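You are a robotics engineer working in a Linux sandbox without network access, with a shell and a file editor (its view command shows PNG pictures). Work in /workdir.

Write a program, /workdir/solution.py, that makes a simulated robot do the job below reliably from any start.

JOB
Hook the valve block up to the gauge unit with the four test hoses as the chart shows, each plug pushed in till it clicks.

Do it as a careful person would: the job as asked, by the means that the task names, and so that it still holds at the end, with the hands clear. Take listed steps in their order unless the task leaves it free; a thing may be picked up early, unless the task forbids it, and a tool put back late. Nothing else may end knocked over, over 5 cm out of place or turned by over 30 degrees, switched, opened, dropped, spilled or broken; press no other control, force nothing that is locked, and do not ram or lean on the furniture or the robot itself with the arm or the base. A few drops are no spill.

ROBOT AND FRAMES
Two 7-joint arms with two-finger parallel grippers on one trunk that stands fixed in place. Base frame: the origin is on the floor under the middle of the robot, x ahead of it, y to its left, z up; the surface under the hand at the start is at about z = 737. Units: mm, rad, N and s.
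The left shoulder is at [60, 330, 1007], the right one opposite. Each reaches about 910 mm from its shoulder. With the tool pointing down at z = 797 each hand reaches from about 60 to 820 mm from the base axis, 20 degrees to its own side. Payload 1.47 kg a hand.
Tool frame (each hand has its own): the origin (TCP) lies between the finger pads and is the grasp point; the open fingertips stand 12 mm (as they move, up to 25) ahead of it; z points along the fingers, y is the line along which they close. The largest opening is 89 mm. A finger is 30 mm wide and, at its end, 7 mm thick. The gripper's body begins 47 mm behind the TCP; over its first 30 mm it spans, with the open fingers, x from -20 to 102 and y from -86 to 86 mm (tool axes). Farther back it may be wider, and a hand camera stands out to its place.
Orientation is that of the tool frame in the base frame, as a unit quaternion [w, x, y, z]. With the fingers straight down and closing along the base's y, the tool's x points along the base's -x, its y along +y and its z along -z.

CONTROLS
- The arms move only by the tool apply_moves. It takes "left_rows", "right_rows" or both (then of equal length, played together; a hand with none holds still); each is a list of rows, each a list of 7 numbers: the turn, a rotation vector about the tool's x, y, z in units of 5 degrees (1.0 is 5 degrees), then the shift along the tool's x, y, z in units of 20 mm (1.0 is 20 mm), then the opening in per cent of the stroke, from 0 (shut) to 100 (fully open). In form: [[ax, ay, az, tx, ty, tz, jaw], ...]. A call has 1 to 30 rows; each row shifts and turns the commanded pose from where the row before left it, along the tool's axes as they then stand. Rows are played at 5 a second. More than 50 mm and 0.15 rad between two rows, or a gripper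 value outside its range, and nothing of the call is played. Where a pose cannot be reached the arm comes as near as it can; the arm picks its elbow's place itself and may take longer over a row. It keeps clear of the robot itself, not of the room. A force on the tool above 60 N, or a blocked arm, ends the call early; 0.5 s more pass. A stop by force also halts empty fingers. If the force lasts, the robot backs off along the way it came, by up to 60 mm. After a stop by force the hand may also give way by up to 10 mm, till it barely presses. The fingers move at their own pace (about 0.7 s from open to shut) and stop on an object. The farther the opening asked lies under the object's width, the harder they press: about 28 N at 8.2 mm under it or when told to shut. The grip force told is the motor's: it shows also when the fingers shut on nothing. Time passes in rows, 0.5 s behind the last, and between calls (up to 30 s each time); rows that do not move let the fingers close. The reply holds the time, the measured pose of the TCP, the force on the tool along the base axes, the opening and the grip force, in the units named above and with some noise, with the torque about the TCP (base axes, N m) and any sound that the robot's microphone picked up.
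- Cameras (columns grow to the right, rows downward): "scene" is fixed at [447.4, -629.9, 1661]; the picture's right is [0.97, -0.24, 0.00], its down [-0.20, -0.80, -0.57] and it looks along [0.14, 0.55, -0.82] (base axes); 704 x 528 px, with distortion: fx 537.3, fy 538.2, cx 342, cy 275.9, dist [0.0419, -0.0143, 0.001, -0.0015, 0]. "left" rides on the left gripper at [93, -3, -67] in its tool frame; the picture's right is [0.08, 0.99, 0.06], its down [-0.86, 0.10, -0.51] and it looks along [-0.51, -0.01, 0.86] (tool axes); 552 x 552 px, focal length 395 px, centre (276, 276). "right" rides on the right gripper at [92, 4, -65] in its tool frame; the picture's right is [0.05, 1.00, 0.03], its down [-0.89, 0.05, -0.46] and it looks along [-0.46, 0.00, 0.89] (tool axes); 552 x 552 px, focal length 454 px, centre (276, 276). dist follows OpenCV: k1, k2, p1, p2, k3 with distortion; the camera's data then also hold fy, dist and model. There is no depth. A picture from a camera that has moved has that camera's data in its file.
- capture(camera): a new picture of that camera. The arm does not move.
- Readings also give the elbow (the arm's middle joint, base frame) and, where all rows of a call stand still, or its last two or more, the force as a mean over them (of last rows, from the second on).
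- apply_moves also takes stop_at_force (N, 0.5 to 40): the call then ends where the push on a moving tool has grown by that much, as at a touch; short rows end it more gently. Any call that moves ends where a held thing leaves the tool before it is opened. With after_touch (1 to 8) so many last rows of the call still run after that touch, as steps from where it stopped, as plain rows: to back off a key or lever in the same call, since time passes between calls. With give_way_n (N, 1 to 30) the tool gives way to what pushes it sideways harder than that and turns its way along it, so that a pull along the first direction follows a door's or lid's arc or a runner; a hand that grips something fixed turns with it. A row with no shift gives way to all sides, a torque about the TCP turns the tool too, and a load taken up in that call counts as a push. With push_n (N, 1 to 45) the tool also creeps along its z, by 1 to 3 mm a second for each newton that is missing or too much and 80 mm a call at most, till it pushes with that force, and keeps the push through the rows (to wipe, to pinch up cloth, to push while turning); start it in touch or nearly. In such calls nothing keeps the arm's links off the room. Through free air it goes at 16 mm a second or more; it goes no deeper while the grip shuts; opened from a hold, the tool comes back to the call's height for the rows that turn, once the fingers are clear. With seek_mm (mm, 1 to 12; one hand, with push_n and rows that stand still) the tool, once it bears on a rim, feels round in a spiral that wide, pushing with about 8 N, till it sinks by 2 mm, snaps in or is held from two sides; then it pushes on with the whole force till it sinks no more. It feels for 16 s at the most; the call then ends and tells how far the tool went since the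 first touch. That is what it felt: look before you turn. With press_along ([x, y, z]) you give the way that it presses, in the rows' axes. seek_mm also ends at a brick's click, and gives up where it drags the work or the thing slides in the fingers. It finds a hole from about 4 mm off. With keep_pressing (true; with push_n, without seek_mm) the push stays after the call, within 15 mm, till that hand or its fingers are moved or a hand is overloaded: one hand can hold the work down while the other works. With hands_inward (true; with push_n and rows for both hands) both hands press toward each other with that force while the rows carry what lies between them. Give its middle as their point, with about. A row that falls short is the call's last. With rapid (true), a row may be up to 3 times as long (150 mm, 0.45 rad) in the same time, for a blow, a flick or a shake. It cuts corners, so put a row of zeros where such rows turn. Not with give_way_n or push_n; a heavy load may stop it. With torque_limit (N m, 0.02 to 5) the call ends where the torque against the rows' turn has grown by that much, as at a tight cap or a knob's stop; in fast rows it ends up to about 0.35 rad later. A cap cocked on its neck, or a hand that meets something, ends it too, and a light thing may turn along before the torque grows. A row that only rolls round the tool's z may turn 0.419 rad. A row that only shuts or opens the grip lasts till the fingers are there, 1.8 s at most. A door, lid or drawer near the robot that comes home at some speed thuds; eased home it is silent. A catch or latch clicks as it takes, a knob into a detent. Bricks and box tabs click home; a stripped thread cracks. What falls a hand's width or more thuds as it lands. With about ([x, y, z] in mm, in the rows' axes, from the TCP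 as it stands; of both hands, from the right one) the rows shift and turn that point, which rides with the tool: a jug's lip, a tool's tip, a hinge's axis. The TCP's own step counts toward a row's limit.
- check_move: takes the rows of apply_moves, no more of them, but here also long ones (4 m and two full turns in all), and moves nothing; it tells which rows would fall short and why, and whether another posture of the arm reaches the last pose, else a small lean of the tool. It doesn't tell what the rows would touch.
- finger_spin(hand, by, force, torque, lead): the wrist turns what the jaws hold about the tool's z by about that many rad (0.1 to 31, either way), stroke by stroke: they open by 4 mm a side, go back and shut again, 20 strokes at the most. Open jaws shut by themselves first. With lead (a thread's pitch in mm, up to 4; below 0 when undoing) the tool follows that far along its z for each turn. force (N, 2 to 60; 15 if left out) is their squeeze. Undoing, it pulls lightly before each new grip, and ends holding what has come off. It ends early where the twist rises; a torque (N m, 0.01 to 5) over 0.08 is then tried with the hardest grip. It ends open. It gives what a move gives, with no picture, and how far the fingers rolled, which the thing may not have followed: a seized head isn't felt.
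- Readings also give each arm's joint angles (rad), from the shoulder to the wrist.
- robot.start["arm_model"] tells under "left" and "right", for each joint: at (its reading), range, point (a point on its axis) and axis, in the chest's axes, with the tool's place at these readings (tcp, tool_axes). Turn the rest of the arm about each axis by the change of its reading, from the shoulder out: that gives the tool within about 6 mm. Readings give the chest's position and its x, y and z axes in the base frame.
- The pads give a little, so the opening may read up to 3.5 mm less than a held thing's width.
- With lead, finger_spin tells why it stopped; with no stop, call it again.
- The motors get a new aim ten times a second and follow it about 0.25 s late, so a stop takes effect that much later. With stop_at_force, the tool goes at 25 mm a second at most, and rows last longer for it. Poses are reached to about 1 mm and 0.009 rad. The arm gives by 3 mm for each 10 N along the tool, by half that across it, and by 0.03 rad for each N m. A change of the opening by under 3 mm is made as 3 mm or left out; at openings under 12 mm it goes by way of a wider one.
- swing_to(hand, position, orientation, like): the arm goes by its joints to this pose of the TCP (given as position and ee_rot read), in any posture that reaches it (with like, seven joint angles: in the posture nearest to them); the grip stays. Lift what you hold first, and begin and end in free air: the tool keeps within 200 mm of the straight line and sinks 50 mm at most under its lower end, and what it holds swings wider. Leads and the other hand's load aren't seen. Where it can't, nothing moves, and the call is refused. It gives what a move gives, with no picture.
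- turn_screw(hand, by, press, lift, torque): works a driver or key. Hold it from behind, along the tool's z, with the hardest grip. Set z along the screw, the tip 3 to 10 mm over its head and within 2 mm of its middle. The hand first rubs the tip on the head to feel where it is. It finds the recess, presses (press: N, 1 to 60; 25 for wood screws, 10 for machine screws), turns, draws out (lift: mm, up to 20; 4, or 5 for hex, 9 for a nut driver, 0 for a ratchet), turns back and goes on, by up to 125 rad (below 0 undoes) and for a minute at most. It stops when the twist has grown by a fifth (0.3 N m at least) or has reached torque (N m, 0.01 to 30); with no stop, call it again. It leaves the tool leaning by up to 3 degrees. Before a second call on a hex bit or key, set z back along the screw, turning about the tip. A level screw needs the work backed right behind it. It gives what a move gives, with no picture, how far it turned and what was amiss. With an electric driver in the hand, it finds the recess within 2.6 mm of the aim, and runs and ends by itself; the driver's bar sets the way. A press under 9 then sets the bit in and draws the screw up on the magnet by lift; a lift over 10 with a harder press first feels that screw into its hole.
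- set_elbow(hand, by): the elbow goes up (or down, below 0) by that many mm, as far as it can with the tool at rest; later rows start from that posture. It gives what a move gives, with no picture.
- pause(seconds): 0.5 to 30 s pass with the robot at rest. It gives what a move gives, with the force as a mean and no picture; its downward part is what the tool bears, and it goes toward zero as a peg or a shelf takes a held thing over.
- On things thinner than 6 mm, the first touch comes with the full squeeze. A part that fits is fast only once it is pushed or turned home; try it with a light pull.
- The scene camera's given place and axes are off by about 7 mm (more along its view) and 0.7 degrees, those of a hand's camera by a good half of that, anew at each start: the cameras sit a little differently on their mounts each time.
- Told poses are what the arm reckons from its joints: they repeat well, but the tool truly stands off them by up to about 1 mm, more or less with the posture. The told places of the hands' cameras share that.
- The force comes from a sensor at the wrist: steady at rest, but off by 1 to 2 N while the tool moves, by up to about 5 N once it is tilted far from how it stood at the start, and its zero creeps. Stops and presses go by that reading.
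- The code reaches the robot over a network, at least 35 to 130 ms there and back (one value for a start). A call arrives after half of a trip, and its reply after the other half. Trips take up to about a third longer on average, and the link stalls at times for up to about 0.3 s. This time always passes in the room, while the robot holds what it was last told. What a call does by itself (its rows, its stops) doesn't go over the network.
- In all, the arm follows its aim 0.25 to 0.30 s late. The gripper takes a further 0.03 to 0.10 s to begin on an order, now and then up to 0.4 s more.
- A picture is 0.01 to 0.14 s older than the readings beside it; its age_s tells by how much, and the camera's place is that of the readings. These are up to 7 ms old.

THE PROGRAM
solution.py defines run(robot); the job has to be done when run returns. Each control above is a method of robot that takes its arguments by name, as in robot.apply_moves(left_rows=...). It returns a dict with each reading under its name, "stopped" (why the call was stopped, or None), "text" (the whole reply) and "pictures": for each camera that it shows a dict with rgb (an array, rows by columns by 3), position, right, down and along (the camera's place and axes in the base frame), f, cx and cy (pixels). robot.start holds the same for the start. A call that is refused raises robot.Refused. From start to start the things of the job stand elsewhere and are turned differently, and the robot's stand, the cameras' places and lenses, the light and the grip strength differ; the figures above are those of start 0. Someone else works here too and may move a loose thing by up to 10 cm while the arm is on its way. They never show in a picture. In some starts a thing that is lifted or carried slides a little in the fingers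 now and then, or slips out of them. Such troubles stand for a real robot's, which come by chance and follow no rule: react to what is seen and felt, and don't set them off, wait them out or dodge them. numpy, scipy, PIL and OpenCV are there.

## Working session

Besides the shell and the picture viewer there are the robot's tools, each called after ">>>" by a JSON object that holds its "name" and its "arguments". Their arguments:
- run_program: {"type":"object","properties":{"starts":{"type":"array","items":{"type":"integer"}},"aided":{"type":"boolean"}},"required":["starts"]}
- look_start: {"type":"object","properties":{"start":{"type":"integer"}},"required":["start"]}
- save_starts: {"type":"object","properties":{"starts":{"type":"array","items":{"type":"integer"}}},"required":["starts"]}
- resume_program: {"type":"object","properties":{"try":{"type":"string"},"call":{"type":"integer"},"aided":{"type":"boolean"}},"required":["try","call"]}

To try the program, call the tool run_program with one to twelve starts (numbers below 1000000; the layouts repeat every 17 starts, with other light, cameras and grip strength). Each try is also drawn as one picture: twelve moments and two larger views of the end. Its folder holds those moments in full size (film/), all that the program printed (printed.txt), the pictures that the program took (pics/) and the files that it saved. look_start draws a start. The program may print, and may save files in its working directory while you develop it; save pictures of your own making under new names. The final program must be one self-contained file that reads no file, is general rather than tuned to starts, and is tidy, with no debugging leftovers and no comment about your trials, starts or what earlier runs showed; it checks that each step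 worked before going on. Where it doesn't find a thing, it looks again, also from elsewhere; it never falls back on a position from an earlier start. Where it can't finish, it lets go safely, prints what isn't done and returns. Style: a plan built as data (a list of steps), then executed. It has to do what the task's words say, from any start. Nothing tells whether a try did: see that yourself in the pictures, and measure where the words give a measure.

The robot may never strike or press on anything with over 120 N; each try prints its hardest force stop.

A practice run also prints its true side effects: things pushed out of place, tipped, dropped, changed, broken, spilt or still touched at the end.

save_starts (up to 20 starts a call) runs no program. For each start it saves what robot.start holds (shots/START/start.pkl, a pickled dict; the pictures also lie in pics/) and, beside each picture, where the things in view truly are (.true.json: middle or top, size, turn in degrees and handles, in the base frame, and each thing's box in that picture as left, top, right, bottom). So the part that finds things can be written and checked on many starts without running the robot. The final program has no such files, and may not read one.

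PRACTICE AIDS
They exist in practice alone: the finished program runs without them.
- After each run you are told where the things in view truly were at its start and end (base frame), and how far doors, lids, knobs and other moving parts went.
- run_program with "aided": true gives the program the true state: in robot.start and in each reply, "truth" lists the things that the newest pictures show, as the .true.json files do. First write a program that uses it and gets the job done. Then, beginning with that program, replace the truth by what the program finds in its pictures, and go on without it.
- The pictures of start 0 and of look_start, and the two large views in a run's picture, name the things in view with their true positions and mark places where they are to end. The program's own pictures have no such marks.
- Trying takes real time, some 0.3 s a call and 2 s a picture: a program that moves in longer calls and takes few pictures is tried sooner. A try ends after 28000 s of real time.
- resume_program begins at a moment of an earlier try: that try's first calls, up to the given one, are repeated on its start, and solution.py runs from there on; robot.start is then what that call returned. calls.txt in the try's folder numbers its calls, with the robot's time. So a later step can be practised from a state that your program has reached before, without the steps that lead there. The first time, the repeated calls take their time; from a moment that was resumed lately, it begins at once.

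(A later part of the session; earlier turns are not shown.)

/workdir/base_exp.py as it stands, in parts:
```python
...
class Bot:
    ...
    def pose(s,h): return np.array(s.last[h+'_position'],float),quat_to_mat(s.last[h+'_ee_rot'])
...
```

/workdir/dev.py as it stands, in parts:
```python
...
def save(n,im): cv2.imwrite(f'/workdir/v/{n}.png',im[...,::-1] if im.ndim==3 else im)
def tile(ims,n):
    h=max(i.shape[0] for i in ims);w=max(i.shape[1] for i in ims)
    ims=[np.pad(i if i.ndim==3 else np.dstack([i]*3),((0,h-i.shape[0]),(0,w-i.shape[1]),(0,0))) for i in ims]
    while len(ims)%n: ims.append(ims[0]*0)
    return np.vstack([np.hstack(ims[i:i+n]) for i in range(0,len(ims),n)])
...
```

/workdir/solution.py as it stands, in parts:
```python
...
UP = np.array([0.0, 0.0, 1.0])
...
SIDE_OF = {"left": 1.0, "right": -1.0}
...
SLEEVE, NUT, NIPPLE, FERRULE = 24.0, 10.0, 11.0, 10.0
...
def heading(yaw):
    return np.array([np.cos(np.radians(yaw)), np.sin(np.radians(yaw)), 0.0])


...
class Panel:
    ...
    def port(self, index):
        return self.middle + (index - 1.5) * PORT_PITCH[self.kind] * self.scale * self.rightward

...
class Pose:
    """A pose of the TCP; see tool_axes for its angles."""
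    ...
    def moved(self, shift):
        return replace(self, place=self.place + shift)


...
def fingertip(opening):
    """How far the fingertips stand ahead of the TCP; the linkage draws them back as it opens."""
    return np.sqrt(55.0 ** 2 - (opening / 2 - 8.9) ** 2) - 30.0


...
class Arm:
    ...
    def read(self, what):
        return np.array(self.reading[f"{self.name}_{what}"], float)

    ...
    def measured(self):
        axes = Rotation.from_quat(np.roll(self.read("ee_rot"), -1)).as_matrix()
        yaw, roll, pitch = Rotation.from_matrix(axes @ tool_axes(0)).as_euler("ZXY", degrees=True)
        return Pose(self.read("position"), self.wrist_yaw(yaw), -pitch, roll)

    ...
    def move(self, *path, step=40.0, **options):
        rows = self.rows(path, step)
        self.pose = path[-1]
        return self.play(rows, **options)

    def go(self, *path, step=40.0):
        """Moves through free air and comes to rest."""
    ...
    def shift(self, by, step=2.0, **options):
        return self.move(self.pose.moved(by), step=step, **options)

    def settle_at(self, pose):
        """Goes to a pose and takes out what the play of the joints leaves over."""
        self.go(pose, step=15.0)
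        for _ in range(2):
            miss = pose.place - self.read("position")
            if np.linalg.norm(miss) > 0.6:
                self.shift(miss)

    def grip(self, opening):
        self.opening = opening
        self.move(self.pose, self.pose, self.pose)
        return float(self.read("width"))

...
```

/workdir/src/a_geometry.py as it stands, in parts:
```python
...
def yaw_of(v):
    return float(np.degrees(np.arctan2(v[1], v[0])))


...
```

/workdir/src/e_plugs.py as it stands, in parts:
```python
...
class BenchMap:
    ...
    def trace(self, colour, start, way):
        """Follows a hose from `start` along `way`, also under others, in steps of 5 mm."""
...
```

```bash
cd /workdir && cat src/b_ports.py && cat >> dev.py <<'EOF'
def runlog(name):
    D=pickle.load(open(f'/workdir/runs/{name}/log.pkl','rb'))
    for e in D['log']: e['pic']['rgb']=cv2.imdecode(e['pic']['rgb'],1)
    D['by']={e['n']:e for e in D['log']}
    return D
EOF
cat > tr.sh <<'EOF'
#!/bin/bash
# tr.sh RUN FROM TO : calls of a trace
awk -v a=$2 -v b=$3 '{n=$1; gsub(/[\[\]]/,"",n); if(n+0>=a && n+0<=b) print }' runs/$1/trace.txt | sed 's/ q\[[^]]*\]//; s/stopped in row \([0-9]*\) ([a-z]* hand): the force on the tool changed.*/STOP\1/' | cut -c1-170
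EOF
chmod +x tr.sh
python3 -c "
from dev import *
D=runlog('009_start6')
print(D['by'][51]['truth'][:3])
save('a',tile([D['by'][n]['pic']['rgb'][::-1,::-1] for n in (543,600,678,114,116,269)],3))
"
```

```text
# ---------------------------------------------------------------- ports

@dataclass
class Panel:
    """The upright face of a unit with its row of four ports; `yaw` points into the face."""
    kind: str
    middle: np.ndarray
    yaw: float
    scale: float = 1.0

    @property
    def inward(self):
        return heading(self.yaw)

    @property
    def rightward(self):
        return heading(self.yaw - 90.0)

    @property
    def bench(self):
        return self.middle[2] - PORT_HEIGHT[self.kind] * self.scale

    def port(self, index):
        return self.middle + (index - 1.5) * PORT_PITCH[self.kind] * self.scale * self.rightward

    def label(self, index):
        return self.port(index) + LABEL_RISE[self.kind] * self.scale * UP

    def marks(self):
        """The four rings, then the four labels."""
        return np.array([self.port(i) for i in range(4)] + [self.label(i) for i in range(4)])

    def patch(self, middle, half_width, half_height, step):
        return plane_grid(middle, self.rightward * self.scale, -UP * self.scale, half_width, half_height, step)


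def ring_depth(u, v):
    """How far a point of the face lies inside a port's hexagonal ring."""
    reach = np.maximum(np.abs(v), 0.866 * np.abs(u) + 0.5 * np.abs(v))
    return np.minimum(RING_FLATS[0] / 2 - reach, reach - RING_FLATS[1] / 2)


def label_depth(u, v):
    return np.minimum(LABEL_SIZE[0] / 2 - np.abs(u), LABEL_SIZE[1] / 2 - np.abs(v))


def face_brightness(view):
    """Rings and labels stand out in blue from both the dark and the yellow paint."""
    return np.sqrt(view.rgb[..., 2].astype(np.float32) + 4.0)


def port_candidates(view):
    """Places that look like a ring under a label, as (score, pixel, distance ahead, kind)."""
    u, v = flat_grid(16, 23, 1.0)
    v = v - 11
    label = np.clip(label_depth(u, v + 22) + 0.5, 0, 1) - 0.45 * (label_depth(1.6 * u, v + 22) > 2)
    pattern = cv2.GaussianBlur((label + 0.8 * np.clip(ring_depth(u, v) + 0.5, 0, 1)).astype(np.float32), (0, 0), 0.7)
    bright, found = face_brightness(view), []
    for distance in np.geomspace(200, 560, 14):
        middle = view.origin + distance * AHEAD - 0.65 * distance * UP
        grid = plane_grid(middle, -LEFT, -UP, 0.95 * distance, 0.45 * distance, 1.0)
        score = cv2.matchTemplate(view.sample(grid, bright), pattern, cv2.TM_CCOEFF_NORMED)
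        for row, column in np.argwhere((score > 0.55) & (score == ndimage.maximum_filter(score, 21))):
            point = grid[row + 34, column + 16]
            if view.shows(point, 6):
                paint = view.sample(plane_grid(point - 17 * UP, LEFT, UP, 12, 4, 2.0))
                red, green, blue = np.median(paint, axis=(0, 1))
                kind = GAUGE if red + green > 3.4 * blue else BLOCK
                found.append((score[row, column], view.project(point), distance, kind))
    kept = []
    for candidate in sorted(found, key=lambda c: -c[0]):
        if all(np.linalg.norm(candidate[1] - other[1]) > 18 for other in kept):
            kept.append(candidate)
    return kept


def measure_marks(view, panel, reach=4.0):
    """Pixels of the rings and labels that are seen within `reach` of where `panel` expects them."""
    step, bright, seen = 0.25, face_brightness(view), {}
    u, v = flat_grid(13, 11.5, step)
    depths = ring_depth(u, v), label_depth(u, v)
    for number, point in enumerate(panel.marks()):
        if not view.shows(panel.patch(point, 11, 11, 11)).all():
            continue
        depth = depths[number // 4]
        edges = (depth * np.exp(-0.5 * (depth / 0.7) ** 2)).astype(np.float32)
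        band = np.abs(depth) < 1.8
        edges[band] -= edges[band].mean()
        edges[~band] = 0
        patch = view.sample(panel.patch(point, 13 + reach, 11.5 + reach, step), bright)
        shift = peak_of(cv2.matchTemplate(patch - patch.mean(), edges, cv2.TM_CCORR))
        if shift is None:
            continue
        point = point + (shift[0] * panel.rightward - shift[1] * UP) * step * panel.scale
        values = view.sample(panel.patch(point, 13, 11.5, step), bright)[band]
        if values.std() > 0 and np.corrcoef(values, np.tanh(depth[band] / 0.7))[0, 1] > 0.72:
            seen[number] = view.project(point)
    return seen


def mark_errors(view, panel, seen):
    return view.project(panel.marks()[list(seen)]) - np.array(list(seen.values()))


def fit_panel(panel, sightings, trust=(300.0, 30.0)):
    """Places a panel by the marks seen in (view, marks) pairs; `trust` is how far off (mm, deg) it may be."""
    def placed(x):
        return replace(panel, middle=panel.middle + x[:3], yaw=panel.yaw + x[3])

    def errors(x):
        misses = [mark_errors(view, placed(x), seen).ravel() for view, seen in sightings if seen]
        return np.concatenate(misses + [0.4 * x[:3] / trust[0], 0.4 * x[3:] / trust[1]])

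    start = least_squares(errors, np.zeros(4)).x
    return placed(least_squares(errors, start, loss="soft_l1", f_scale=0.6).x)


def track_panel(view, panel, reach=9.0, trust=(300.0, 30.0)):
    """Refits a panel that stands about where it is expected; returns it with the marks that agree."""
    seen = {}
    for window in (reach, 4.0, 2.0):
        seen = measure_marks(view, panel, window)
        if len(seen) < 2:
            return panel, {}
        panel = fit_panel(panel, [(view, seen)], trust)
    misses = np.linalg.norm(mark_errors(view, panel, seen), axis=1)
    return panel, {number: pixel for (number, pixel), miss in zip(seen.items(), misses) if miss < 3.0}


def find_panel(view, kind, scale=1.0):
    """Searches a picture for the four ports of a unit."""
    candidates = sorted([c for c in port_candidates(view) if c[3] == kind][:7], key=lambda c: -c[1][0])
    best, most = None, 6
    for a, b in itertools.combinations(candidates, 2):
        distance = (a[2] + b[2]) / 2 * scale
        ends = view.meet([a[1], b[1]], view.origin + distance * AHEAD, AHEAD)
        steps = (ends[0, 1] - ends[1, 1]) / (PORT_PITCH[kind] * scale)
        if not 2.3 < steps < 3.7 or abs(ends[0, 2] - ends[1, 2]) > 0.35 * (ends[0, 1] - ends[1, 1]):
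            continue
        guess = fit_panel(Panel(kind, ends.mean(0), 0.0, scale), [(view, {0: a[1], 3: b[1]})])
        guess, seen = track_panel(view, guess, 5.0)
        if len(seen) > most:
            best, most = guess, len(seen)
    return best


def calibrate(panel, sightings):
    """Solves for the panel, its scale and the camera's seat on its bracket from several views."""
    def placed(x):
        return replace(panel, middle=panel.middle + x[6:9], yaw=panel.yaw + x[9], scale=x[10])

    def errors(x):
        for view, _ in sightings:
            view.remount(x[:6])
        misses = [mark_errors(view, placed(x), seen).ravel() for view, seen in sightings]
        return np.concatenate(misses + [x[:3] / 0.5, x[3:6] / 5.0])

    start = least_squares(errors, np.r_[np.zeros(10), panel.scale]).x
    solved = least_squares(errors, start, loss="soft_l1").x
    return placed(solved), solved[:6], float(np.sqrt(np.mean(errors(solved) ** 2)))


[{'name': 'red gauge hose', 'centre': [629.0, 4.0, 746.0], 'corners': [[601.0, -240.0, 750.0], [601.0, -240.0, 750.0], [651.0, 248.0, 750.0], [651.0, 248.0, 750.0]], 'top_z': 750.0}, {'name': 'red hose plug', 'centre': [654.0, 276.0, 750.0], 'size': [13.0, 15.0, 42.0], 'yaw': 84.0, 'tilt': 90, 'foot_top_z': [743.0, 756.0]}, {'name': 'red hose plug', 'centre': [598.0, -268.0, 750.0], 'size': [13.0, 15.0, 42.0], 'yaw': 84.0, 'tilt': 90, 'foot_top_z': [743.0, 756.0]}]
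```

View /workdir/v/a.png

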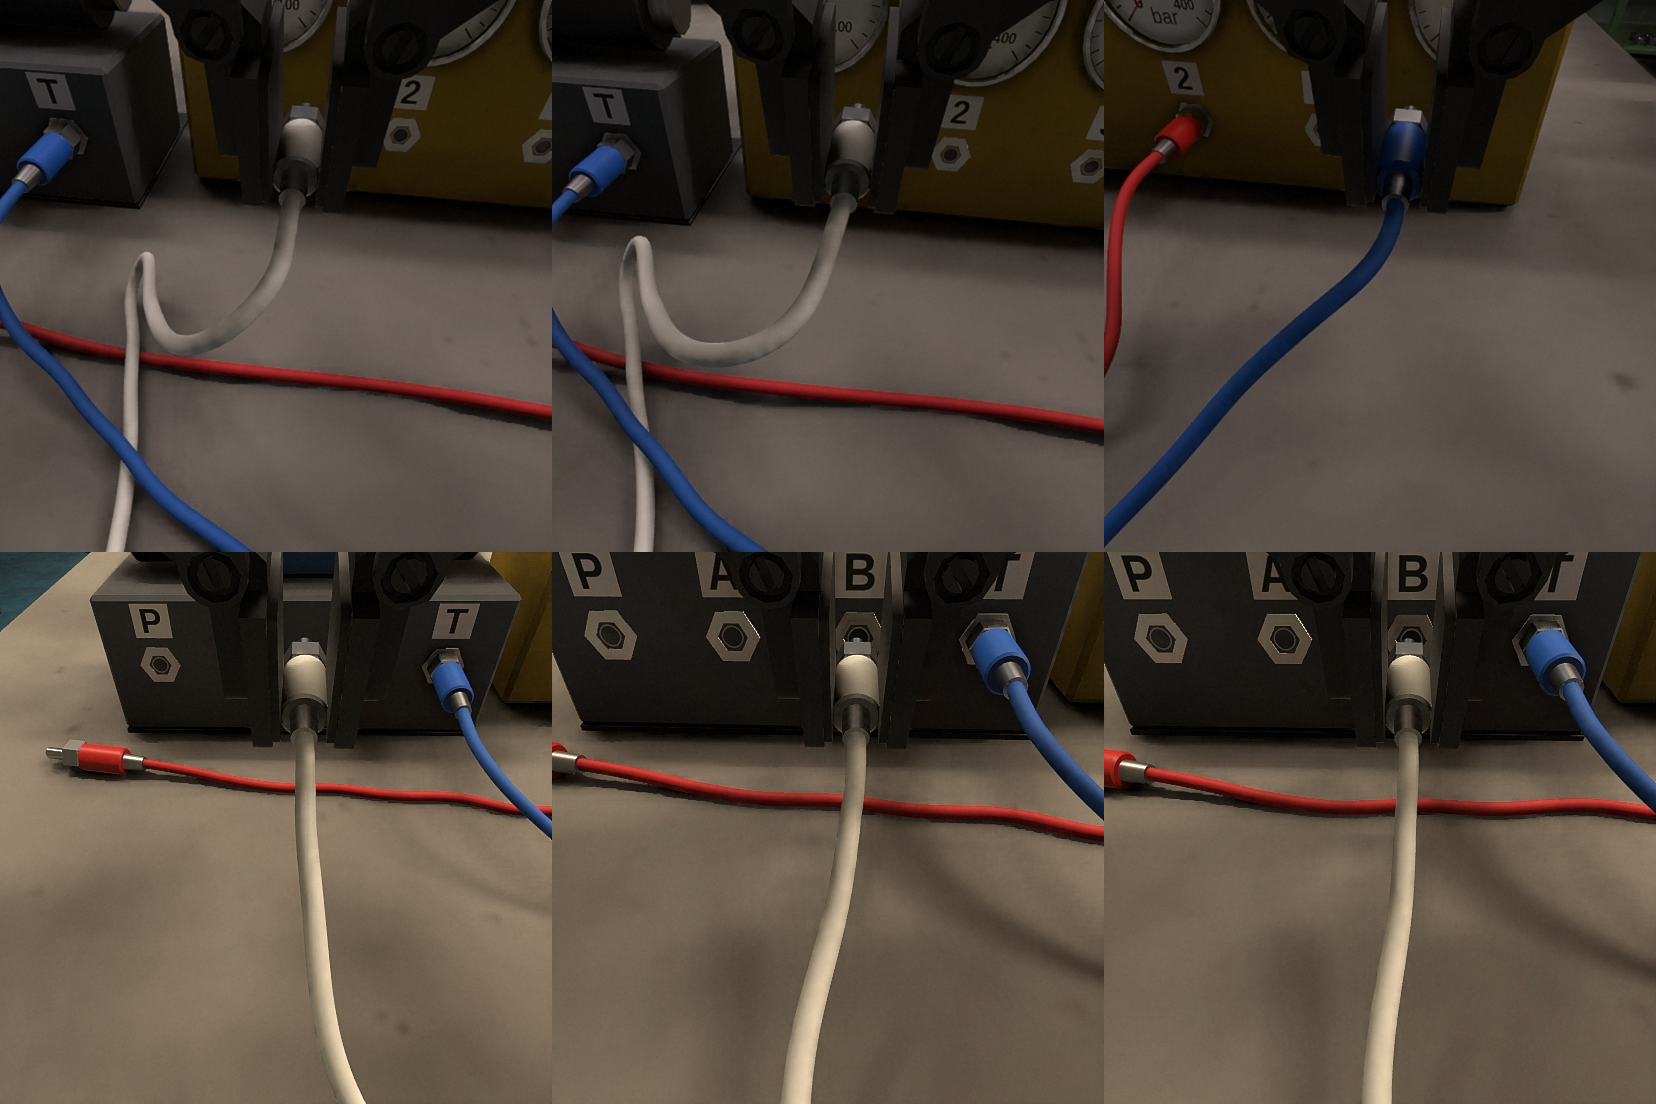

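```bash
cd /workdir && cat > t_hand.py <<'EOF'
from t_fit import *
D=runlog(sys.argv[1])
for ns,g,s,sp,r in D['fits']:
    if sp[0]>1 and sp[0]!=3: continue
    e=D['by'][ns[-1]]
    c=r['middle']+10.5*s*r['axis']
    T=[t for t in e['truth'] if t['name']==f"{r['colour']} hose plug"]
    if not T: continue
    t=min(T,key=lambda t:np.linalg.norm(t['centre']-c))
    print(ns,e['hand'][0],r['colour'][0],'d',np.round(c-t['centre'],1),'yaw %.1f/%s'%(yaw_of(r['axis']),t.get('yaw')),'el %.1f/%s'%(np.degrees(r['axis'][2]),t.get('tilt')),t['foot_top_z'],'s%.2f'%r['score'])
print(D['panels'])
print([t for t in D['log'][-1]['truth'] if 'plug' in t['name']][:4])
EOF
python3 t_hand.py 009_start6; tail -25 runs/009_start6/printed.txt | cut -c1-200
```

```text
[49] l b d [ 0.5  1.8 -0.4] yaw 2.9/-1.0 el 0.9/93 [810.0, 826.0] s0.82
[51] l b d [-0.3  2.  -0.2] yaw 2.1/-8.0 el -0.0/92 [775.0, 790.0] s0.77
[85] l b d [-0.3  2.  -0.7] yaw 3.1/3.0 el 0.7/93 [810.0, 825.0] s0.80
[87] l b d [-0.   1.7 -0.6] yaw 2.4/0.0 el 0.2/92 [775.0, 790.0] s0.86
[114] l w d [-0.3  1.9 -1. ] yaw 1.8/30.0 el -4.9/91 [811.0, 825.0] s0.66
[116] l w d [ 0.   1.9 -1.4] yaw 2.6/7.0 el -0.1/96 [774.0, 791.0] s0.73
[164] l w d [ 0.2  2.  -1.4] yaw 3.7/1.0 el 4.3/96 [808.0, 825.0] s0.89
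[183] l w d [ 0.4  1.8 -0.6] yaw 2.8/-8.0 el -0.1/91 [809.0, 823.0] s0.82
[185] l w d [ 0.2  1.4 -1.3] yaw 3.4/-3.0 el -4.2/92 [774.0, 789.0] s0.71
[220] l w d [-0.3  1.7 -0.3] yaw 1.3/6.0 el 0.6/97 [808.0, 827.0] s0.71
[222] l w d [-1.1  1.9 -0.4] yaw 2.5/7.0 el 0.1/97 [773.0, 791.0] s0.71
[267] l w d [ 0.1  2.  -0.6] yaw 1.5/14.0 el -3.5/93 [810.0, 825.0] s0.68
[269] l w d [-0.7  1.8 -1. ] yaw 3.1/5.0 el 4.2/96 [774.0, 792.0] s0.80
[303] l w d [-0.4  1.7 -1.3] yaw 3.0/-8.0 el -4.0/92 [809.0, 824.0] s0.64
[305] l w d [-0.2  2.1 -0.8] yaw 2.4/-3.0 el 4.6/96 [773.0, 791.0] s0.79
[339] l w d [ 0.3  2.6 -1.3] yaw 3.4/2.0 el -3.6/93 [810.0, 825.0] s0.66
[341] l w d [-0.3  2.7 -0.9] yaw 1.6/-1.0 el -0.3/96 [773.0, 791.0] s0.68
[376] l g d [-0.5  2.2 -1. ] yaw 2.5/-7.0 el 0.6/93 [810.0, 825.0] s0.80
[378] l g d [-0.2  1.9 -1.1] yaw 2.9/3.0 el 0.5/92 [774.0, 789.0] s0.79
[427] l r d [ 0.6  1.6 -0.6] yaw 5.6/-153.0 el -2.4/88 [809.0, 823.0] s0.77
[489] l r d [-0.1  1.2 -0.8] yaw 4.2/31.0 el 1.0/92 [810.0, 825.0] s0.86
[491] l r d [-0.1  1.8 -0.9] yaw 2.7/43.0 el 0.1/91 [775.0, 789.0] s0.88
[543] r w d [-0.5  0.2  0. ] yaw 1.9/-171.0 el -0.6/90 [811.0, 824.0] s0.86
[562] r w d [-0.9 -0.7 -0.2] yaw 1.3/-92.0 el 0.8/92 [808.0, 828.0] s0.79
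[581] r w d [-0.9 -0.2 -0.1] yaw 1.7/-92.0 el 5.1/97 [806.0, 831.0] s0.80
[600] r w d [-0.  -0.1 -0.2] yaw 3.1/-91.0 el 0.1/96 [806.0, 831.0] s0.68
[606] r w d [-0.2 -0.4 -0.4] yaw 1.6/-91.0 el 4.6/96 [772.0, 796.0] s0.80
[643] r r d [-0.4  0.4 -0.8] yaw 2.3/-86.0 el 2.2/93 [806.0, 828.0] s0.70
[649] r r d [ 0.3  0.2 -1.2] yaw 1.9/-87.0 el 0.1/91 [773.0, 794.0] s0.75
[678] r b d [-0.1 -0.3 -0.7] yaw 2.0/-168.0 el 1.7/93 [811.0, 827.0] s0.80
[697] r b d [ 0.3  0.1 -0.5] yaw 1.5/-96.0 el 2.0/93 [809.0, 829.0] s0.93
[716] r b d [-0.3 -0.3 -1. ] yaw 0.7/-100.0 el 2.9/94 [809.0, 829.0] s0.89
[735] r b d [ 0.1 -0.1 -1.2] yaw 1.4/-98.0 el 2.4/93 [809.0, 828.0] s0.86
[754] r b d [ 0.3 -0.2 -1. ] yaw 1.2/-94.0 el 1.4/92 [809.0, 829.0] s0.89
[773] r b d [ 0.2  0.5 -0.8] yaw 1.6/-97.0 el 1.8/93 [809.0, 828.0] s0.88
[792] r b d [-0.3 -0.4 -0.7] yaw 1.1/-97.0 el 1.8/93 [809.0, 828.0] s0.86
[811] r g d [ 0.1 -0.2 -0.7] yaw 1.8/173.0 el 0.8/92 [811.0, 825.0] s0.75
[817] r g d [ 0.3  0.4 -1.5] yaw 2.1/166.0 el -0.0/91 [776.0, 791.0] s0.73
{'valve block': {'kind': 'valve block', 'middle': array([691.44, 175.97, 781.11]), 'yaw': np.float64(2.215062281800479), 'scale': np.float64(0.933095923180267)}, 'gauge unit': {'kind': 'gauge unit', 'middle': array([728.28, -81.1 , 782.27]), 'yaw': np.float64(2.3273310474712843), 'scale': np.float64(0.9346320518857875)}}
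[{'name': 'red hose plug', 'centre': [677.0, 241.0, 783.0], 'size': [13.0, 15.0, 42.0], 'yaw': 93.0, 'tilt': 90, 'foot_top_z': [775.0, 790.0]}, {'name': 'red hose plug', 'centre': [718.0, -48.0, 782.0], 'size': [13.0, 15.0, 42.0], 'yaw': -86.0, 'tilt': 91, 'foot_top_z': [772.0, 792.0]}, {'name': 'green hose plug', 'centre': [679.0, 195.0, 782.0], 'size': [13.0, 15.0, 42.0], 'yaw': -56.0, 'tilt': 91, 'foot_top_z': [775.0, 790.0]}, {'name': 'green hose plug', 'centre': [694.0, -117.0, 784.0], 'size': [13.0, 15.0, 42.0], 'yaw': 166.0, 'tilt': 91, 'foot_top_z': [776.0, 791.0]}]
white hose, valve block: the plug did not enter the port
connect white valve block 2 failed: it did not go in
solution.py:653: RuntimeWarning: invalid value encountered in arccos
  limit = np.arccos(PLUG_RADIUS * scale / np.linalg.norm(toward, axis=-1, keepdims=True))
red hose, valve block: the plug no longer lies where it was seen
red hose, valve block: the plug no longer lies where it was seen
connect blue gauge unit 3 failed: it did not go in
seated 6
real 2184s cpu 76s
```

```bash
cd /workdir
cat > exp_head.py <<'EOF'

np.set_printoptions(suppress=True, precision=1, linewidth=200)
class XArm(Arm):
    def __init__(self, robot, name):
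        self.robot, self.name, self.side = robot, name, SIDE_OF[name]
        self.reading = robot.start; self.pose = self.measured(); self.opening = 0.0; self.mount = np.zeros(6)
def truth_of(robot, cam, name, near):
    r = robot.capture(camera=cam); T = [t for t in r['truth'] if t['name'] == name]
    t = min(T, key=lambda t: np.linalg.norm(np.array(t['centre']) - near)); return t['centre'], t['tilt']
EOF
cat > exp1.py <<'EOF'
def run(robot):
    a = XArm(robot, "left"); inw = heading(2.8); lf = heading(92.8); M = np.array([inw, lf, UP])
    mouth = Pose(np.array([654.4, 106.1, 803.8]), 3.3, 15.0)
    def st(): return f"p{M @ (a.read('position') - mouth.place)} c{M @ (a.pose.place - mouth.place)} F{M @ a.read('force')}"
    for l, u in [(0, 0), (.8, 0), (1.6, 0), (-.8, 0), (-1.6, 0), (0, .8), (0, 1.6), (0, 2.4), (0, -.8), (0, -1.6)]:
        a.settle_at(mouth.moved(l * lf + u * UP - 3 * inw))
        a.move(a.pose.moved(6 * inw), a.pose.moved(6 * inw), step=3)
        print(l, u, st())
        a.shift(-6 * inw, step=6)
    a.settle_at(mouth.moved(2 * lf - 1 * UP - 3 * inw)); t = a.reading['time_s']
    a.move(*[a.pose] * 3, push_n=8.0, seek_mm=4, press_along=(inw @ a.pose.axes).tolist()); a.pose = a.measured()
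    print('seek', a.reading['time_s'] - t, st(), a.reading['stopped'], [l for l in a.reading['text'].split('\n') if not l.startswith(('left', 'right', 'chest'))])
    f0 = np.array([-.4, -.4, 0])
    for k in range(16):
        F = M @ (a.read('force') - f0)
        a.shift(1.5 * inw + 0.25 * F[1] * lf + (0.3 * F[2] + (0.4 if F[0] < -2 else 0)) * UP, step=5)
        print(k, st(), np.round(a.read('ft_torque') * 100), a.measured().angles, a.reading.get('heard'))
        if a.reading.get('heard'): break
    print(truth_of(robot, 'left', 'blue hose plug', mouth.place))
EOF
cat src/[a-g]_*.py exp_head.py exp1.py > solution.py
```

```text
(no output)
```

>>> {"name": "resume_program", "arguments": {"try": "009_start6", "call": 50, "aided": true}}

```text
start 6: the program ran to its end; ended at 142 s after 58 calls; force stops 0; side effects: th blue hose a is still touched; picture: runs/010_start6/film.png
truly, at the start (base frame, mm): red gauge hose middle [629.0, 4.0, 746.0]; red hose plug middle [654.0, 276.0, 750.0], turned 84.0 degrees; red hose plug middle [598.0, -268.0, 750.0], turned 83.0 degrees; green gauge hose middle [405.0, 65.0, 746.0]; green hose plug middle [422.0, 328.0, 750.0], turned 111.0 degrees; green hose plug middle [369.0, -202.0, 750.0], turned 97.0 degrees; white gauge hose middle [603.0, 62.0, 747.0]; white hose plug middle [558.0, 324.0, 750.0], turned 115.0 degrees; white hose plug middle [661.0, -195.0, 750.0], turned -64.0 degrees; blue gauge hose middle [536.0, 15.0, 746.0]; blue hose plug middle [528.0, 276.0, 750.0], turned 94.0 degrees; blue hose plug middle [487.0, -233.0, 750.0], turned 133.0 degrees; gauge unit middle [771.0, -79.0, 810.0], turned -87.0 degrees; bag sealer time dial middle [637.0, -515.0, 936.0], turned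 to 120.0 degrees (shut 0.0, open 120.0)
truly, at the end (base frame, mm): red gauge hose middle [629.0, 4.0, 746.0]; red hose plug middle [654.0, 276.0, 750.0], turned 84.0 degrees; red hose plug middle [598.0, -268.0, 750.0], turned 84.0 degrees; green gauge hose middle [405.0, 65.0, 746.0]; green hose plug middle [422.0, 328.0, 750.0], turned 111.0 degrees; green hose plug middle [369.0, -202.0, 750.0], turned 97.0 degrees; white gauge hose middle [603.0, 61.0, 747.0]; white hose plug middle [558.0, 324.0, 750.0], turned 113.0 degrees; blue gauge hose middle [553.0, -88.0, 753.0]; blue hose plug middle [683.0, 106.0, 783.0], turned -103.0 degrees; blue hose plug middle [442.0, -319.0, 750.0], turned 91.0 degrees; gauge unit middle [771.0, -79.0, 810.0], turned -87.0 degrees; bag sealer time dial middle [637.0, -515.0, 936.0], turned to 120.0 degrees (shut 0.0, open 120.0)
truly, parts that move: bag sealer time dial turns from 0 (shut) to 120 (open) degrees: 120 at the start, 120 to 120 on the way, 120 at the end
0 0 p[ 2.6 -0.1 -0.1] c[ 4.  -0.6 -0.1] F[-3.8  0.3  1.3]
0.8 0 p[ 2.   0.1 -0.1] c[ 3.5  0.2 -0.1] F[-2.5 -0.9  0.4]
1.6 0 p[1.3 0.8 0.4] c[3.  1.6 0. ] F[-3.2 -1.7  0.4]
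-0.8 0 p[ 1.4 -0.6  0. ] c[ 3.5 -1.8 -0.1] F[-4.5  1.4  1.8]
-1.6 0 p[ 1.3 -0.9  0.1] c[ 3.5 -2.7 -0.2] F[-6.4  2.5  3.1]
0 0.8 p[ 1.4 -0.1  0.4] c[ 3.2 -1.1  0.3] F[-3.9  0.5  1.5]
0 1.6 p[1.3 0.  1.1] c[ 3.6 -0.6  1.9] F[-3.2 -0.7 -0.6]
0 2.4 p[ 1.5 -0.2  1.7] c[ 3.2 -1.   2.5] F[-3.1  0.5 -0.3]
0 -0.8 p[ 0.3 -0.3  0. ] c[ 3.3 -0.9 -1. ] F[-5.1  0.2  2.3]
0 -1.6 p[ 0.2  0.1 -0.9] c[ 3.5 -0.7 -1.9] F[-8.1  0.9  3.4]
seek 17.400000000000006 p[9.7 1.6 3.2] c[9.7 1.6 3.2] F[ -6.1  -0.5 -10.5] None ['time_s: 134.3', 'the left tool went since the first touch: [7.9, 1.7, 2.6]']
0 p[9.7 1.5 3.3] c[11.2  1.6  0.5] F[-12.    2.2  -5.1] [14. 23.  2.] [ 3.2 12.7 -2.7] None
1 p[9.8 1.4 3.3] c[12.7  2.2 -0.7] F[-17.    3.   -2.4] [16. 28.  2.] [ 3.1 12.5 -2.5] None
2 p[10.   1.4  3.3] c[14.2  3.1 -1. ] F[-19.    1.9  -2. ] [16. 32.  3.] [ 3.1 12.3 -2.6] None
3 p[10.4  1.   3. ] c[15.7  3.7 -1.2] F[-20.3   1.8  -1.3] [18. 39.  7.] [ 3.1 12.3 -2.6] None
4 p[10.7  0.9  2.8] c[17.2  4.2 -1.2] F[-22.4   2.   -0.6] [16. 39.  7.] [ 3.1 12.1 -2.6] None
5 p[15.1  1.3  3.4] c[18.7  4.8 -1. ] F[-16.   -0.2  -2.8] [ 8. 33.  1.] [ 2.9 12.6 -2.9] None
6 p[15.3  1.3  3.4] c[20.2  4.9 -1.4] F[-21.    1.4  -0.2] [14. 36.  4.] [ 3.  12.3 -2.7] None
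7 p[16.6  1.2  3.4] c[21.7  5.3 -1.1] F[-20.5   0.9  -0.7] [12. 35.  4.] [ 3.  12.3 -2.7] None
8 p[17.5  1.3  3.3] c[23.2  5.6 -0.9] F[-22.1   0.8  -0.9] [10. 36.  3.] [ 2.9 12.1 -2.7] snap
([683.0, 106.0, 783.0], 87)
```

```bash
cd /workdir && ./tr.sh 009_start6 492 506 | cut -c1-90; ./tr.sh 009_start6 607 621| cut -c1-90; ./tr.sh 009_start6 650 656| cut -c1-90; ./tr.sh 009_start6 811 830| cut -c1-90; ./tr.sh 009_start6 186 196| cut -c1-90
```

```text
  492 t715 apply l n2 [641.7, 242.7, 798.0] F[-0.9, -1.2, 0.6] w15.1
  493 t716 apply l n1 [643.2, 242.0, 798.3] F[-0.7, -0.8, 0.6] w15.1
  494 t718 apply l n8 [647.6, 242.3, 798.1] F[-0.7, -1.0, 0.9] w15.1 STOP6
  495 t719 apply l n4 [641.7, 242.6, 799.1] F[-0.5, -1.0, 0.4] w15.1
  496 t720 apply l n2 [642.4, 242.9, 796.6] F[-0.6, -1.0, 0.5] w15.1
  497 t721 apply l n1 [643.8, 242.2, 796.2] F[-0.5, -1.0, 0.6] w15.1
  498 t722 apply l n1 [642.6, 242.2, 796.9] F[-0.5, -0.9, 0.6] w15.1
  499 t724 apply l n8 [646.0, 242.0, 796.8] F[-0.7, -1.0, 0.6] w15.1 STOP5
  500 t725 apply l n4 [639.7, 242.2, 797.0] F[-0.3, -1.1, 0.6] w15.1
  501 t726 apply l n2 [643.2, 242.3, 800.0] F[-0.7, -1.2, 0.5] w15.1
  502 t728 apply l n8 [652.7, 243.0, 798.5] F[0.6, -1.6, -1.8] w15.1 STOP8
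[502] == enter_port Pose([648.1 242.5 798.3] [ 0.3 22.4  0. ])
  503 t730 apply l n5 [655.7, 243.1, 799.0] F[-13.7, -0.6, 2.1] w15.1
  504 t731 apply l n2 [657.7, 243.2, 799.0] F[-15.5, -1.2, 3.1] w15.1 heard: snap
  505 t732 apply l n2 [657.6, 243.2, 798.8] F[-2.5, -2.2, -3.8] w15.1
  506 t732 apply l n1 [657.6, 243.2, 799.0] F[-1.0, -1.7, -4.5] w15.1
  607 t893 apply r n2 [680.7, 17.2, 803.9] F[-0.9, 0.1, -0.4] w12.8
  608 t894 apply r n1 [681.0, 18.1, 802.5] F[-0.9, 0.0, -0.3] w12.8
  609 t896 apply r n8 [688.3, 18.3, 802.8] F[0.3, -1.1, 1.1] w12.8 STOP7
  610 t897 apply r n4 [681.7, 18.3, 802.4] F[-0.8, 0.3, -0.4] w12.8
  611 t898 apply r n2 [681.1, 18.3, 801.1] F[-0.7, 0.0, -0.4] w12.8
  612 t900 apply r n8 [686.8, 18.3, 802.1] F[-1.9, 0.1, 1.1] w12.8 STOP7
  613 t902 apply r n4 [680.8, 17.9, 800.9] F[-0.8, 0.1, -0.4] w12.8
  614 t903 apply r n2 [681.2, 17.6, 803.1] F[-1.1, 0.3, -0.1] w12.8
  615 t904 apply r n1 [680.3, 17.8, 805.1] F[-0.7, 0.2, -0.5] w12.8
  616 t904 apply r n1 [682.1, 17.8, 804.9] F[-0.8, 0.2, -0.4] w12.8
  617 t907 apply r n8 [692.4, 18.5, 803.2] F[-1.4, 0.1, -1.3] w12.8 STOP8
[617] == enter_port Pose([686.2  18.  802.9] [ 2.8 15.2  0. ])
  618 t908 apply r n5 [696.3, 18.9, 803.6] F[-13.6, -4.2, 1.0] w12.8
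  619 t909 apply r n2 [698.1, 18.9, 803.6] F[-15.2, -4.5, 1.7] w12.8 heard: snap
  620 t910 apply r n2 [697.9, 18.7, 803.5] F[-2.6, 0.2, -2.3] w12.8
  621 t911 apply r n1 [697.8, 18.5, 803.7] F[1.3, 1.5, -4.5] w12.8
  650 t957 apply r n2 [682.9, -50.1, 804.7] F[-1.0, -0.3, -0.6] w12.8
  651 t958 apply r n1 [683.8, -49.9, 802.3] F[-1.0, 0.0, -0.5] w12.8
  652 t959 apply r n1 [682.1, -49.3, 804.1] F[-0.9, 0.0, -0.4] w12.8
  653 t962 apply r n8 [694.7, -48.7, 803.3] F[-7.4, -1.7, 1.7] w12.8
[653] == enter_port Pose([688.  -49.3 803.7] [ 2.8 14.5  0. ])
  654 t963 apply r n5 [701.1, -48.3, 803.6] F[-14.6, -3.9, 4.6] w12.8 heard: snap
  655 t964 apply r n2 [700.9, -48.4, 803.4] F[-2.7, -1.0, 0.2] w12.8
  656 t965 apply r n1 [700.8, -48.4, 803.4] F[1.3, 0.1, -0.5] w12.8
  811 pic right
[811] == in_hand Plug(green [-2.3  0.5 23. ] ax[-96.  -1.  27.] s0.75)
[811] == sits_well True
  812 t1213 apply r n7 [676.1, -117.9, 803.8] F[-1.3, 0.0, -0.5] w13.3
  813 check every row is in reach
  814 t1217 apply l n15 [784.2, -12.2, 913.5] F[0.5, -1.9, 2.5] w0.0
  815 t1219 apply l n8 [785.0, -11.4, 903.6] F[0.5, -1.7, 3.2] w0.0 STOP7
  816 t1222 apply l n8 [785.3, -11.3, 903.5] F[-13.6, 5.6, 31.2] w0.0
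[816] == steady_gauge (Pose([784.7 -11.7 913.9] [105. -55.   0.]) Pose([769.8  43.7 958.4]
  817 pic right
[817] == in_hand Plug(green [-2.5  0.6 22.8] ax[-96.  -1.  27.] s0.73)
  818 t1224 apply r n2 [685.1, -117.7, 803.9] F[-1.3, 0.0, -0.4] w13.3
  819 t1224 apply r n1 [685.2, -117.0, 803.7] F[-1.3, 0.1, -0.5] w13.3
  820 t1226 apply r n8 [697.2, -116.2, 803.4] F[-8.8, -1.8, 1.1] w13.3
[820] == enter_port Pose([ 690.4 -116.9  803.6] [ 2.7 15.4  0. ])
  821 t1228 apply r n5 [703.3, -115.8, 803.2] F[-17.6, -4.0, 5.8] w13.3 heard: snap
  822 t1229 apply r n3 [703.0, -116.0, 803.1] F[0.0, 0.2, -0.8] w13.3
  823 t1230 apply r n2 [702.7, -116.0, 803.9] F[7.8, 1.9, -2.5] w13.3
  824 t1231 apply r n2 [702.8, -115.9, 804.1] F[0.3, -0.2, 1.3] w13.3
[824] == push_home (True True)
  825 t1233 apply r n3 [702.2, -116.5, 803.3] F[-1.4, 0.2, -0.6] w29.9
  826 t1235 apply r n7 [652.7, -118.2, 873.1] F[-1.2, 0.1, -0.7] w29.9
  827 t1236 apply l n3 [769.9, 41.7, 930.0] F[0.8, -1.8, 2.6] w0.0
  828 t1237 apply l n1 [770.3, 42.2, 930.3] F[0.7, -1.9, 2.3] w0.0
  829 t1240 apply l n12 [419.2, 324.2, 1021.5] F[1.3, -0.3, -0.1] w88.4
  830 t1241 swing l n0 [419.6, 330.1, 1038.5] F[1.0, -0.8, 0.2] w88.4
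[830] == insert True
  186 t266 apply l n2 [644.9, 151.8, 801.3] F[-0.6, -0.7, 0.2] w13.3
  187 t267 apply l n1 [645.7, 152.1, 801.3] F[-0.6, -0.8, 0.2] w13.3
  188 t269 apply l n8 [656.3, 153.1, 800.7] F[-0.9, -1.1, -0.1] w13.3 STOP8
[188] == enter_port Pose([650.4 152.4 801.5] [ 1.3 20.8  0. ])
  189 t271 apply l n5 [657.0, 152.6, 801.1] F[-19.6, 1.7, 6.3] w13.3
  190 t272 apply l n2 [658.2, 152.7, 801.2] F[-22.9, 2.4, 7.3] w13.3
  191 t273 apply l n2 [661.0, 152.6, 801.6] F[-24.1, 2.6, 8.0] w13.3
  192 t274 apply l n2 [664.4, 152.8, 802.6] F[-24.5, 2.4, 10.3] w13.6
  193 t275 apply l n2 [668.4, 152.7, 803.9] F[-22.6, 2.7, 10.8] w13.6
  194 t276 apply l n2 [668.5, 152.6, 804.0] F[-30.2, 3.5, 13.6] w13.6
  195 t277 apply l n2 [668.7, 152.5, 804.0] F[-37.1, 4.4, 16.4] w13.6
  196 t278 apply l n2 [668.8, 152.3, 804.1] F[-42.8, 5.5, 18.3] w13.6
```

```bash
cd /workdir && cat > exp1.py <<'EOF'
import pickle
def run(robot):
    a = XArm(robot, "left"); inw = heading(2.8); lf = heading(92.8); M = np.array([inw, lf, UP])
    mouth = Pose(np.array([654.4, 106.1, 803.8]), 3.3, 16.2); port = np.array([693.3, 108.8, 782.0]); s = .935
    f0 = np.array([-.4, -.4, 0])
    def st(): return f"p{M @ (a.read('position') - mouth.place)} c{M @ (a.pose.place - mouth.place)} F{M @ (a.read('force')-f0)} T{np.round(M @ a.read('ft_torque') * 100)} w{a.read('width')} {a.measured().angles} {a.reading.get('heard') or ''}"
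    a.pose = mouth.moved((NIPPLE * s + 12) * inw)
    a.shift(-9 * inw, step=5); print(st())
    a.grip(20.0); print(st()); print(truth_of(robot, 'left', 'blue hose plug', mouth.place))
    corner = a.pose.place + a.pose.axes @ [-15, 0, fingertip(8)]
    a.go(a.pose.moved(((port - corner) @ inw - 39.5) * inw + (port[2] - 1.5 - corner[2]) * UP), step=15); print(st())
    print(truth_of(robot, 'left', 'blue hose plug', mouth.place))
    a.grip(0.0); print(st())
    print(truth_of(robot, 'left', 'blue hose plug', mouth.place))
    for k in range(14):
        F = M @ (a.read('force') - f0)
        a.shift(2 * inw + 0.25 * F[1] * lf + (0.3 * F[2] + (0.55 if F[0] < -2 else 0)) * UP, step=5)
        print(k, st())
        if a.reading.get('heard') or F[0] < -40: break
    print(truth_of(robot, 'left', 'blue hose plug', mouth.place))
EOF
cat src/[a-g]_*.py exp_head.py exp1.py > solution.py
```

```text
(no output)
```

>>> {"name": "resume_program", "arguments": {"try": "009_start6", "call": 55, "aided": true}}

```text
start 6: the program ran to its end; ended at 91 s after 15 calls; force stops 0; side effects: th blue hose is still touched; picture: runs/011_start6/film.png
truly, at the start (base frame, mm): red gauge hose middle [629.0, 4.0, 746.0]; red hose plug middle [654.0, 276.0, 750.0], turned 84.0 degrees; red hose plug middle [598.0, -268.0, 750.0], turned 83.0 degrees; green gauge hose middle [405.0, 65.0, 746.0]; green hose plug middle [422.0, 328.0, 750.0], turned 111.0 degrees; green hose plug middle [369.0, -202.0, 750.0], turned 97.0 degrees; white gauge hose middle [603.0, 62.0, 747.0]; white hose plug middle [558.0, 324.0, 750.0], turned 115.0 degrees; white hose plug middle [661.0, -195.0, 750.0], turned -64.0 degrees; blue gauge hose middle [536.0, 15.0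, 746.0]; blue hose plug middle [528.0, 276.0, 750.0], turned 94.0 degrees; blue hose plug middle [487.0, -233.0, 750.0], turned 133.0 degrees; gauge unit middle [771.0, -79.0, 810.0], turned -87.0 degrees; bag sealer time dial middle [637.0, -515.0, 936.0], turned to 120.0 degrees (shut 0.0, open 120.0)
truly, at the end (base frame, mm): red gauge hose middle [629.0, 4.0, 746.0]; red hose plug middle [654.0, 276.0, 750.0], turned 84.0 degrees; red hose plug middle [598.0, -268.0, 750.0], turned 84.0 degrees; green gauge hose middle [405.0, 65.0, 746.0]; green hose plug middle [422.0, 328.0, 750.0], turned 111.0 degrees; white gauge hose middle [603.0, 61.0, 747.0]; white hose plug middle [558.0, 324.0, 750.0], turned 113.0 degrees; blue gauge hose middle [551.0, -84.0, 752.0]; blue hose plug middle [683.0, 105.0, 782.0], turned -57.0 degrees; blue hose plug middle [442.0, -319.0, 750.0], turned 90.0 degrees; gauge unit middle [771.0, -79.0, 810.0], turned -87.0 degrees; bag sealer time dial middle [637.0, -515.0, 936.0], turned to 120.0 degrees (shut 0.0, open 120.0)
truly, parts that move: bag sealer time dial turns from 0 (shut) to 120 (open) degrees: 120 at the start, 120 to 120 on the way, 120 at the end
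p[12.6  0.2  0.4] c[13.3  0.   0. ] F[-0.9  0.  -0.9] T[ 9. -4.  3.] w13.3 [ 3.1 16.1  0. ] 
p[12.5  0.2  0.4] c[13.3  0.   0. ] F[-0.  -0.2  0.3] T[ 9. -5.  3.] w20.0 [ 3.1 16.2  0. ] 
([680.0, 106.0, 782.0], 92)
p[-23.    0.4  -3. ] c[-21.8   0.   -3.7] F[-0.  -0.2  0.3] T[ 9. -5.  2.] w20.0 [ 3.2 16.2  0. ] 
([680.0, 106.0, 782.0], 92)
p[-23.    0.2  -3.1] c[-21.8   0.   -3.7] F[-0.  -0.2  0.3] T[ 6. -5.  2.] w4.1 [ 3.2 16.2  0. ] 
([680.0, 106.0, 782.0], 92)
0 p[-22.2  -0.   -3.8] c[-19.8  -0.   -3.6] F[-3.3  0.6  0.8] T[ 6. -2.  3.] w4.1 [ 3.1 16.   0. ] 
1 p[-21.7  -0.1  -4. ] c[-17.8   0.1  -2.8] F[-5.1  0.6  1.3] T[9. 4. 4.] w4.1 [ 3.1 15.8  0. ] 
2 p[-21.1  -0.2  -3.9] c[-15.8   0.3  -1.9] F[-7.7  0.8  1.3] T[10. 11.  4.] w4.1 [ 3.  15.6  0. ] 
3 p[-20.7  -0.3  -3.7] c[-13.8   0.4  -0.9] F[-9.5  0.8  0.8] T[10. 17.  4.] w4.1 [ 2.9 15.4  0.2] 
4 p[-20.   -0.2  -3.8] c[-11.8   0.6  -0.1] F[-12.    0.6   0.9] T[ 8. 18.  4.] w4.1 [ 2.8 15.1  0.2] 
5 p[-19.4  -0.6  -3.8] c[-9.8  0.8  0.7] F[-14.    0.5   1. ] T[ 8. 24.  5.] w4.1 [ 2.8 15.   0.2] 
6 p[-16.5  -1.   -2.2] c[-7.8  0.9  1.5] F[-13.9   0.2   0.2] T[10. 23.  5.] w4.1 [ 2.8 15.   0.2] snap
([683.0, 105.0, 782.0], 91)
```

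```bash
cd /workdir
cat > exp1.py <<'EOF'
import pickle
def run(robot):
    a = XArm(robot, "left"); inw = heading(2.8); lf = heading(92.8); M = np.array([inw, lf, UP])
    mouth = Pose(np.array([654.9, 106.1, 804.4]), 3.3, 14.5); f0 = np.array([-.4, -.4, 0]); R = []
    a.go(mouth.moved(-3 * inw)); print(truth_of(robot, 'left', 'blue hose plug', mouth.place))
    for u in np.arange(-3, 3.1, 1.0):
        row = ''
        for l in np.arange(-3, 3.1, 1.0):
            p = mouth.moved(l * lf + u * UP)
            a.move(a.pose.moved(-7 * inw), p.moved(-3 * inw), p.moved(-3 * inw), p.moved(3.5 * inw), p.moved(3.5 * inw), step=7)
            q = M @ (a.read('position') - mouth.place); F = M @ (a.read('force') - f0); R.append([*q, *F])
            row += '(%4.1f %4.1f)%4.1f/%2.0f ' % (q[1], q[2], q[0], -F[0])
        print(row)
    print(truth_of(robot, 'left', 'blue hose plug', mouth.place))
    pickle.dump(R, open('r.pkl', 'wb'))
EOF
cat src/[a-g]_*.py exp_head.py exp1.py > solution.py
```

```text
(no output)
```

>>> {"name": "resume_program", "arguments": {"try": "009_start6", "call": 50, "aided": true}}

```text
start 6: the program ran to its end; ended at 162 s after 52 calls; force stops 0; side effects: th blue hose a is still touched; picture: runs/012_start6/film.png
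truly, at the start (base frame, mm): red gauge hose middle [629.0, 4.0, 746.0]; red hose plug middle [654.0, 276.0, 750.0], turned 84.0 degrees; red hose plug middle [598.0, -268.0, 750.0], turned 83.0 degrees; green gauge hose middle [405.0, 65.0, 746.0]; green hose plug middle [422.0, 328.0, 750.0], turned 111.0 degrees; green hose plug middle [369.0, -202.0, 750.0], turned 97.0 degrees; white gauge hose middle [603.0, 62.0, 747.0]; white hose plug middle [558.0, 324.0, 750.0], turned 115.0 degrees; white hose plug middle [661.0, -195.0, 750.0], turned -64.0 degrees; blue gauge hose middle [536.0, 15.0, 746.0]; blue hose plug middle [528.0, 276.0, 750.0], turned 94.0 degrees; blue hose plug middle [487.0, -233.0, 750.0], turned 133.0 degrees; gauge unit middle [771.0, -79.0, 810.0], turned -87.0 degrees; bag sealer time dial middle [637.0, -515.0, 936.0], turned to 120.0 degrees (shut 0.0, open 120.0)
truly, at the end (base frame, mm): red gauge hose middle [629.0, 4.0, 746.0]; red hose plug middle [654.0, 276.0, 750.0], turned 84.0 degrees; red hose plug middle [598.0, -268.0, 750.0], turned 84.0 degrees; green gauge hose middle [405.0, 65.0, 746.0]; green hose plug middle [422.0, 328.0, 750.0], turned 111.0 degrees; white gauge hose middle [603.0, 61.0, 747.0]; white hose plug middle [558.0, 324.0, 750.0], turned 113.0 degrees; blue gauge hose middle [550.0, -91.0, 754.0]; blue hose plug middle [672.0, 103.0, 789.0], turned -127.0 degrees; blue hose plug middle [441.0, -321.0, 750.0], turned 92.0 degrees; gauge unit middle [771.0, -79.0, 810.0], turned -87.0 degrees; bag sealer time dial middle [637.0, -515.0, 936.0], turned to 120.0 degrees (shut 0.0, open 120.0)
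truly, parts that move: bag sealer time dial turns from 0 (shut) to 120 (open) degrees: 120 at the start, 120 to 120 on the way, 120 at the end
([669.0, 105.0, 783.0], 90)
(-3.6 -4.7)-0.3/ 7 (-2.8 -5.1)-0.3/ 5 (-1.9 -4.5)-0.1/ 5 (-0.2 -2.1)-0.3/ 7 ( 0.7 -1.9) 0.3/ 6 ( 0.9 -1.6) 0.7/ 5 ( 2.3 -3.7)-0.3/ 6 
(-4.3 -2.8)-0.1/ 6 (-2.7 -2.5)-0.0/ 6 (-0.3 -0.8) 1.4/ 5 (-0.1 -0.8) 1.5/ 4 ( 0.4 -0.9) 1.6/ 4 ( 0.6 -0.2) 1.8/ 2 ( 0.9 -0.2) 1.5/ 2 
(-5.7 -1.1) 0.1/ 5 (-3.9  0.0) 0.0/ 5 (-3.4 -0.2) 0.1/ 5 (-0.5  0.0) 1.6/ 2 (-0.1  1.0) 2.0/ 1 ( 0.5  1.2) 1.5/ 2 ( 0.7  0.9) 1.9/ 2 
(-4.9  2.0) 0.3/ 5 (-4.4  1.9) 0.3/ 4 (-3.6  1.6) 0.2/ 4 (-2.4  1.7) 0.4/ 5 (-1.9  2.0) 0.4/ 3 (-0.3  2.0) 1.6/ 2 ( 0.6  2.5) 1.7/ 2 
(-6.5  4.3) 0.4/ 4 (-5.3  4.1) 0.6/ 5 (-3.8  4.2) 0.5/ 4 (-2.9  4.2) 0.7/ 3 (-2.6  3.6) 0.6/ 3 (-1.7  4.3) 0.7/ 3 (-0.4  3.7) 1.3/ 2 
(-6.6  5.7) 0.7/ 3 (-6.1  5.9) 0.8/ 3 (-5.1  5.8) 1.1/ 2 (-4.4  6.2) 1.1/ 3 (-3.1  6.3) 1.0/ 3 (-1.8  6.0) 1.0/ 2 (-1.3  5.8) 1.0/ 3 
(-6.8  7.0) 1.0/ 3 (-6.1  7.3) 1.1/ 2 (-5.3  7.3) 1.0/ 2 (-4.6  7.9) 1.3/ 3 (-3.6  7.6) 1.3/ 2 (-3.1  7.5) 1.2/ 2 (-2.0  7.7) 1.1/ 2 
([672.0, 103.0, 789.0], 86)
```

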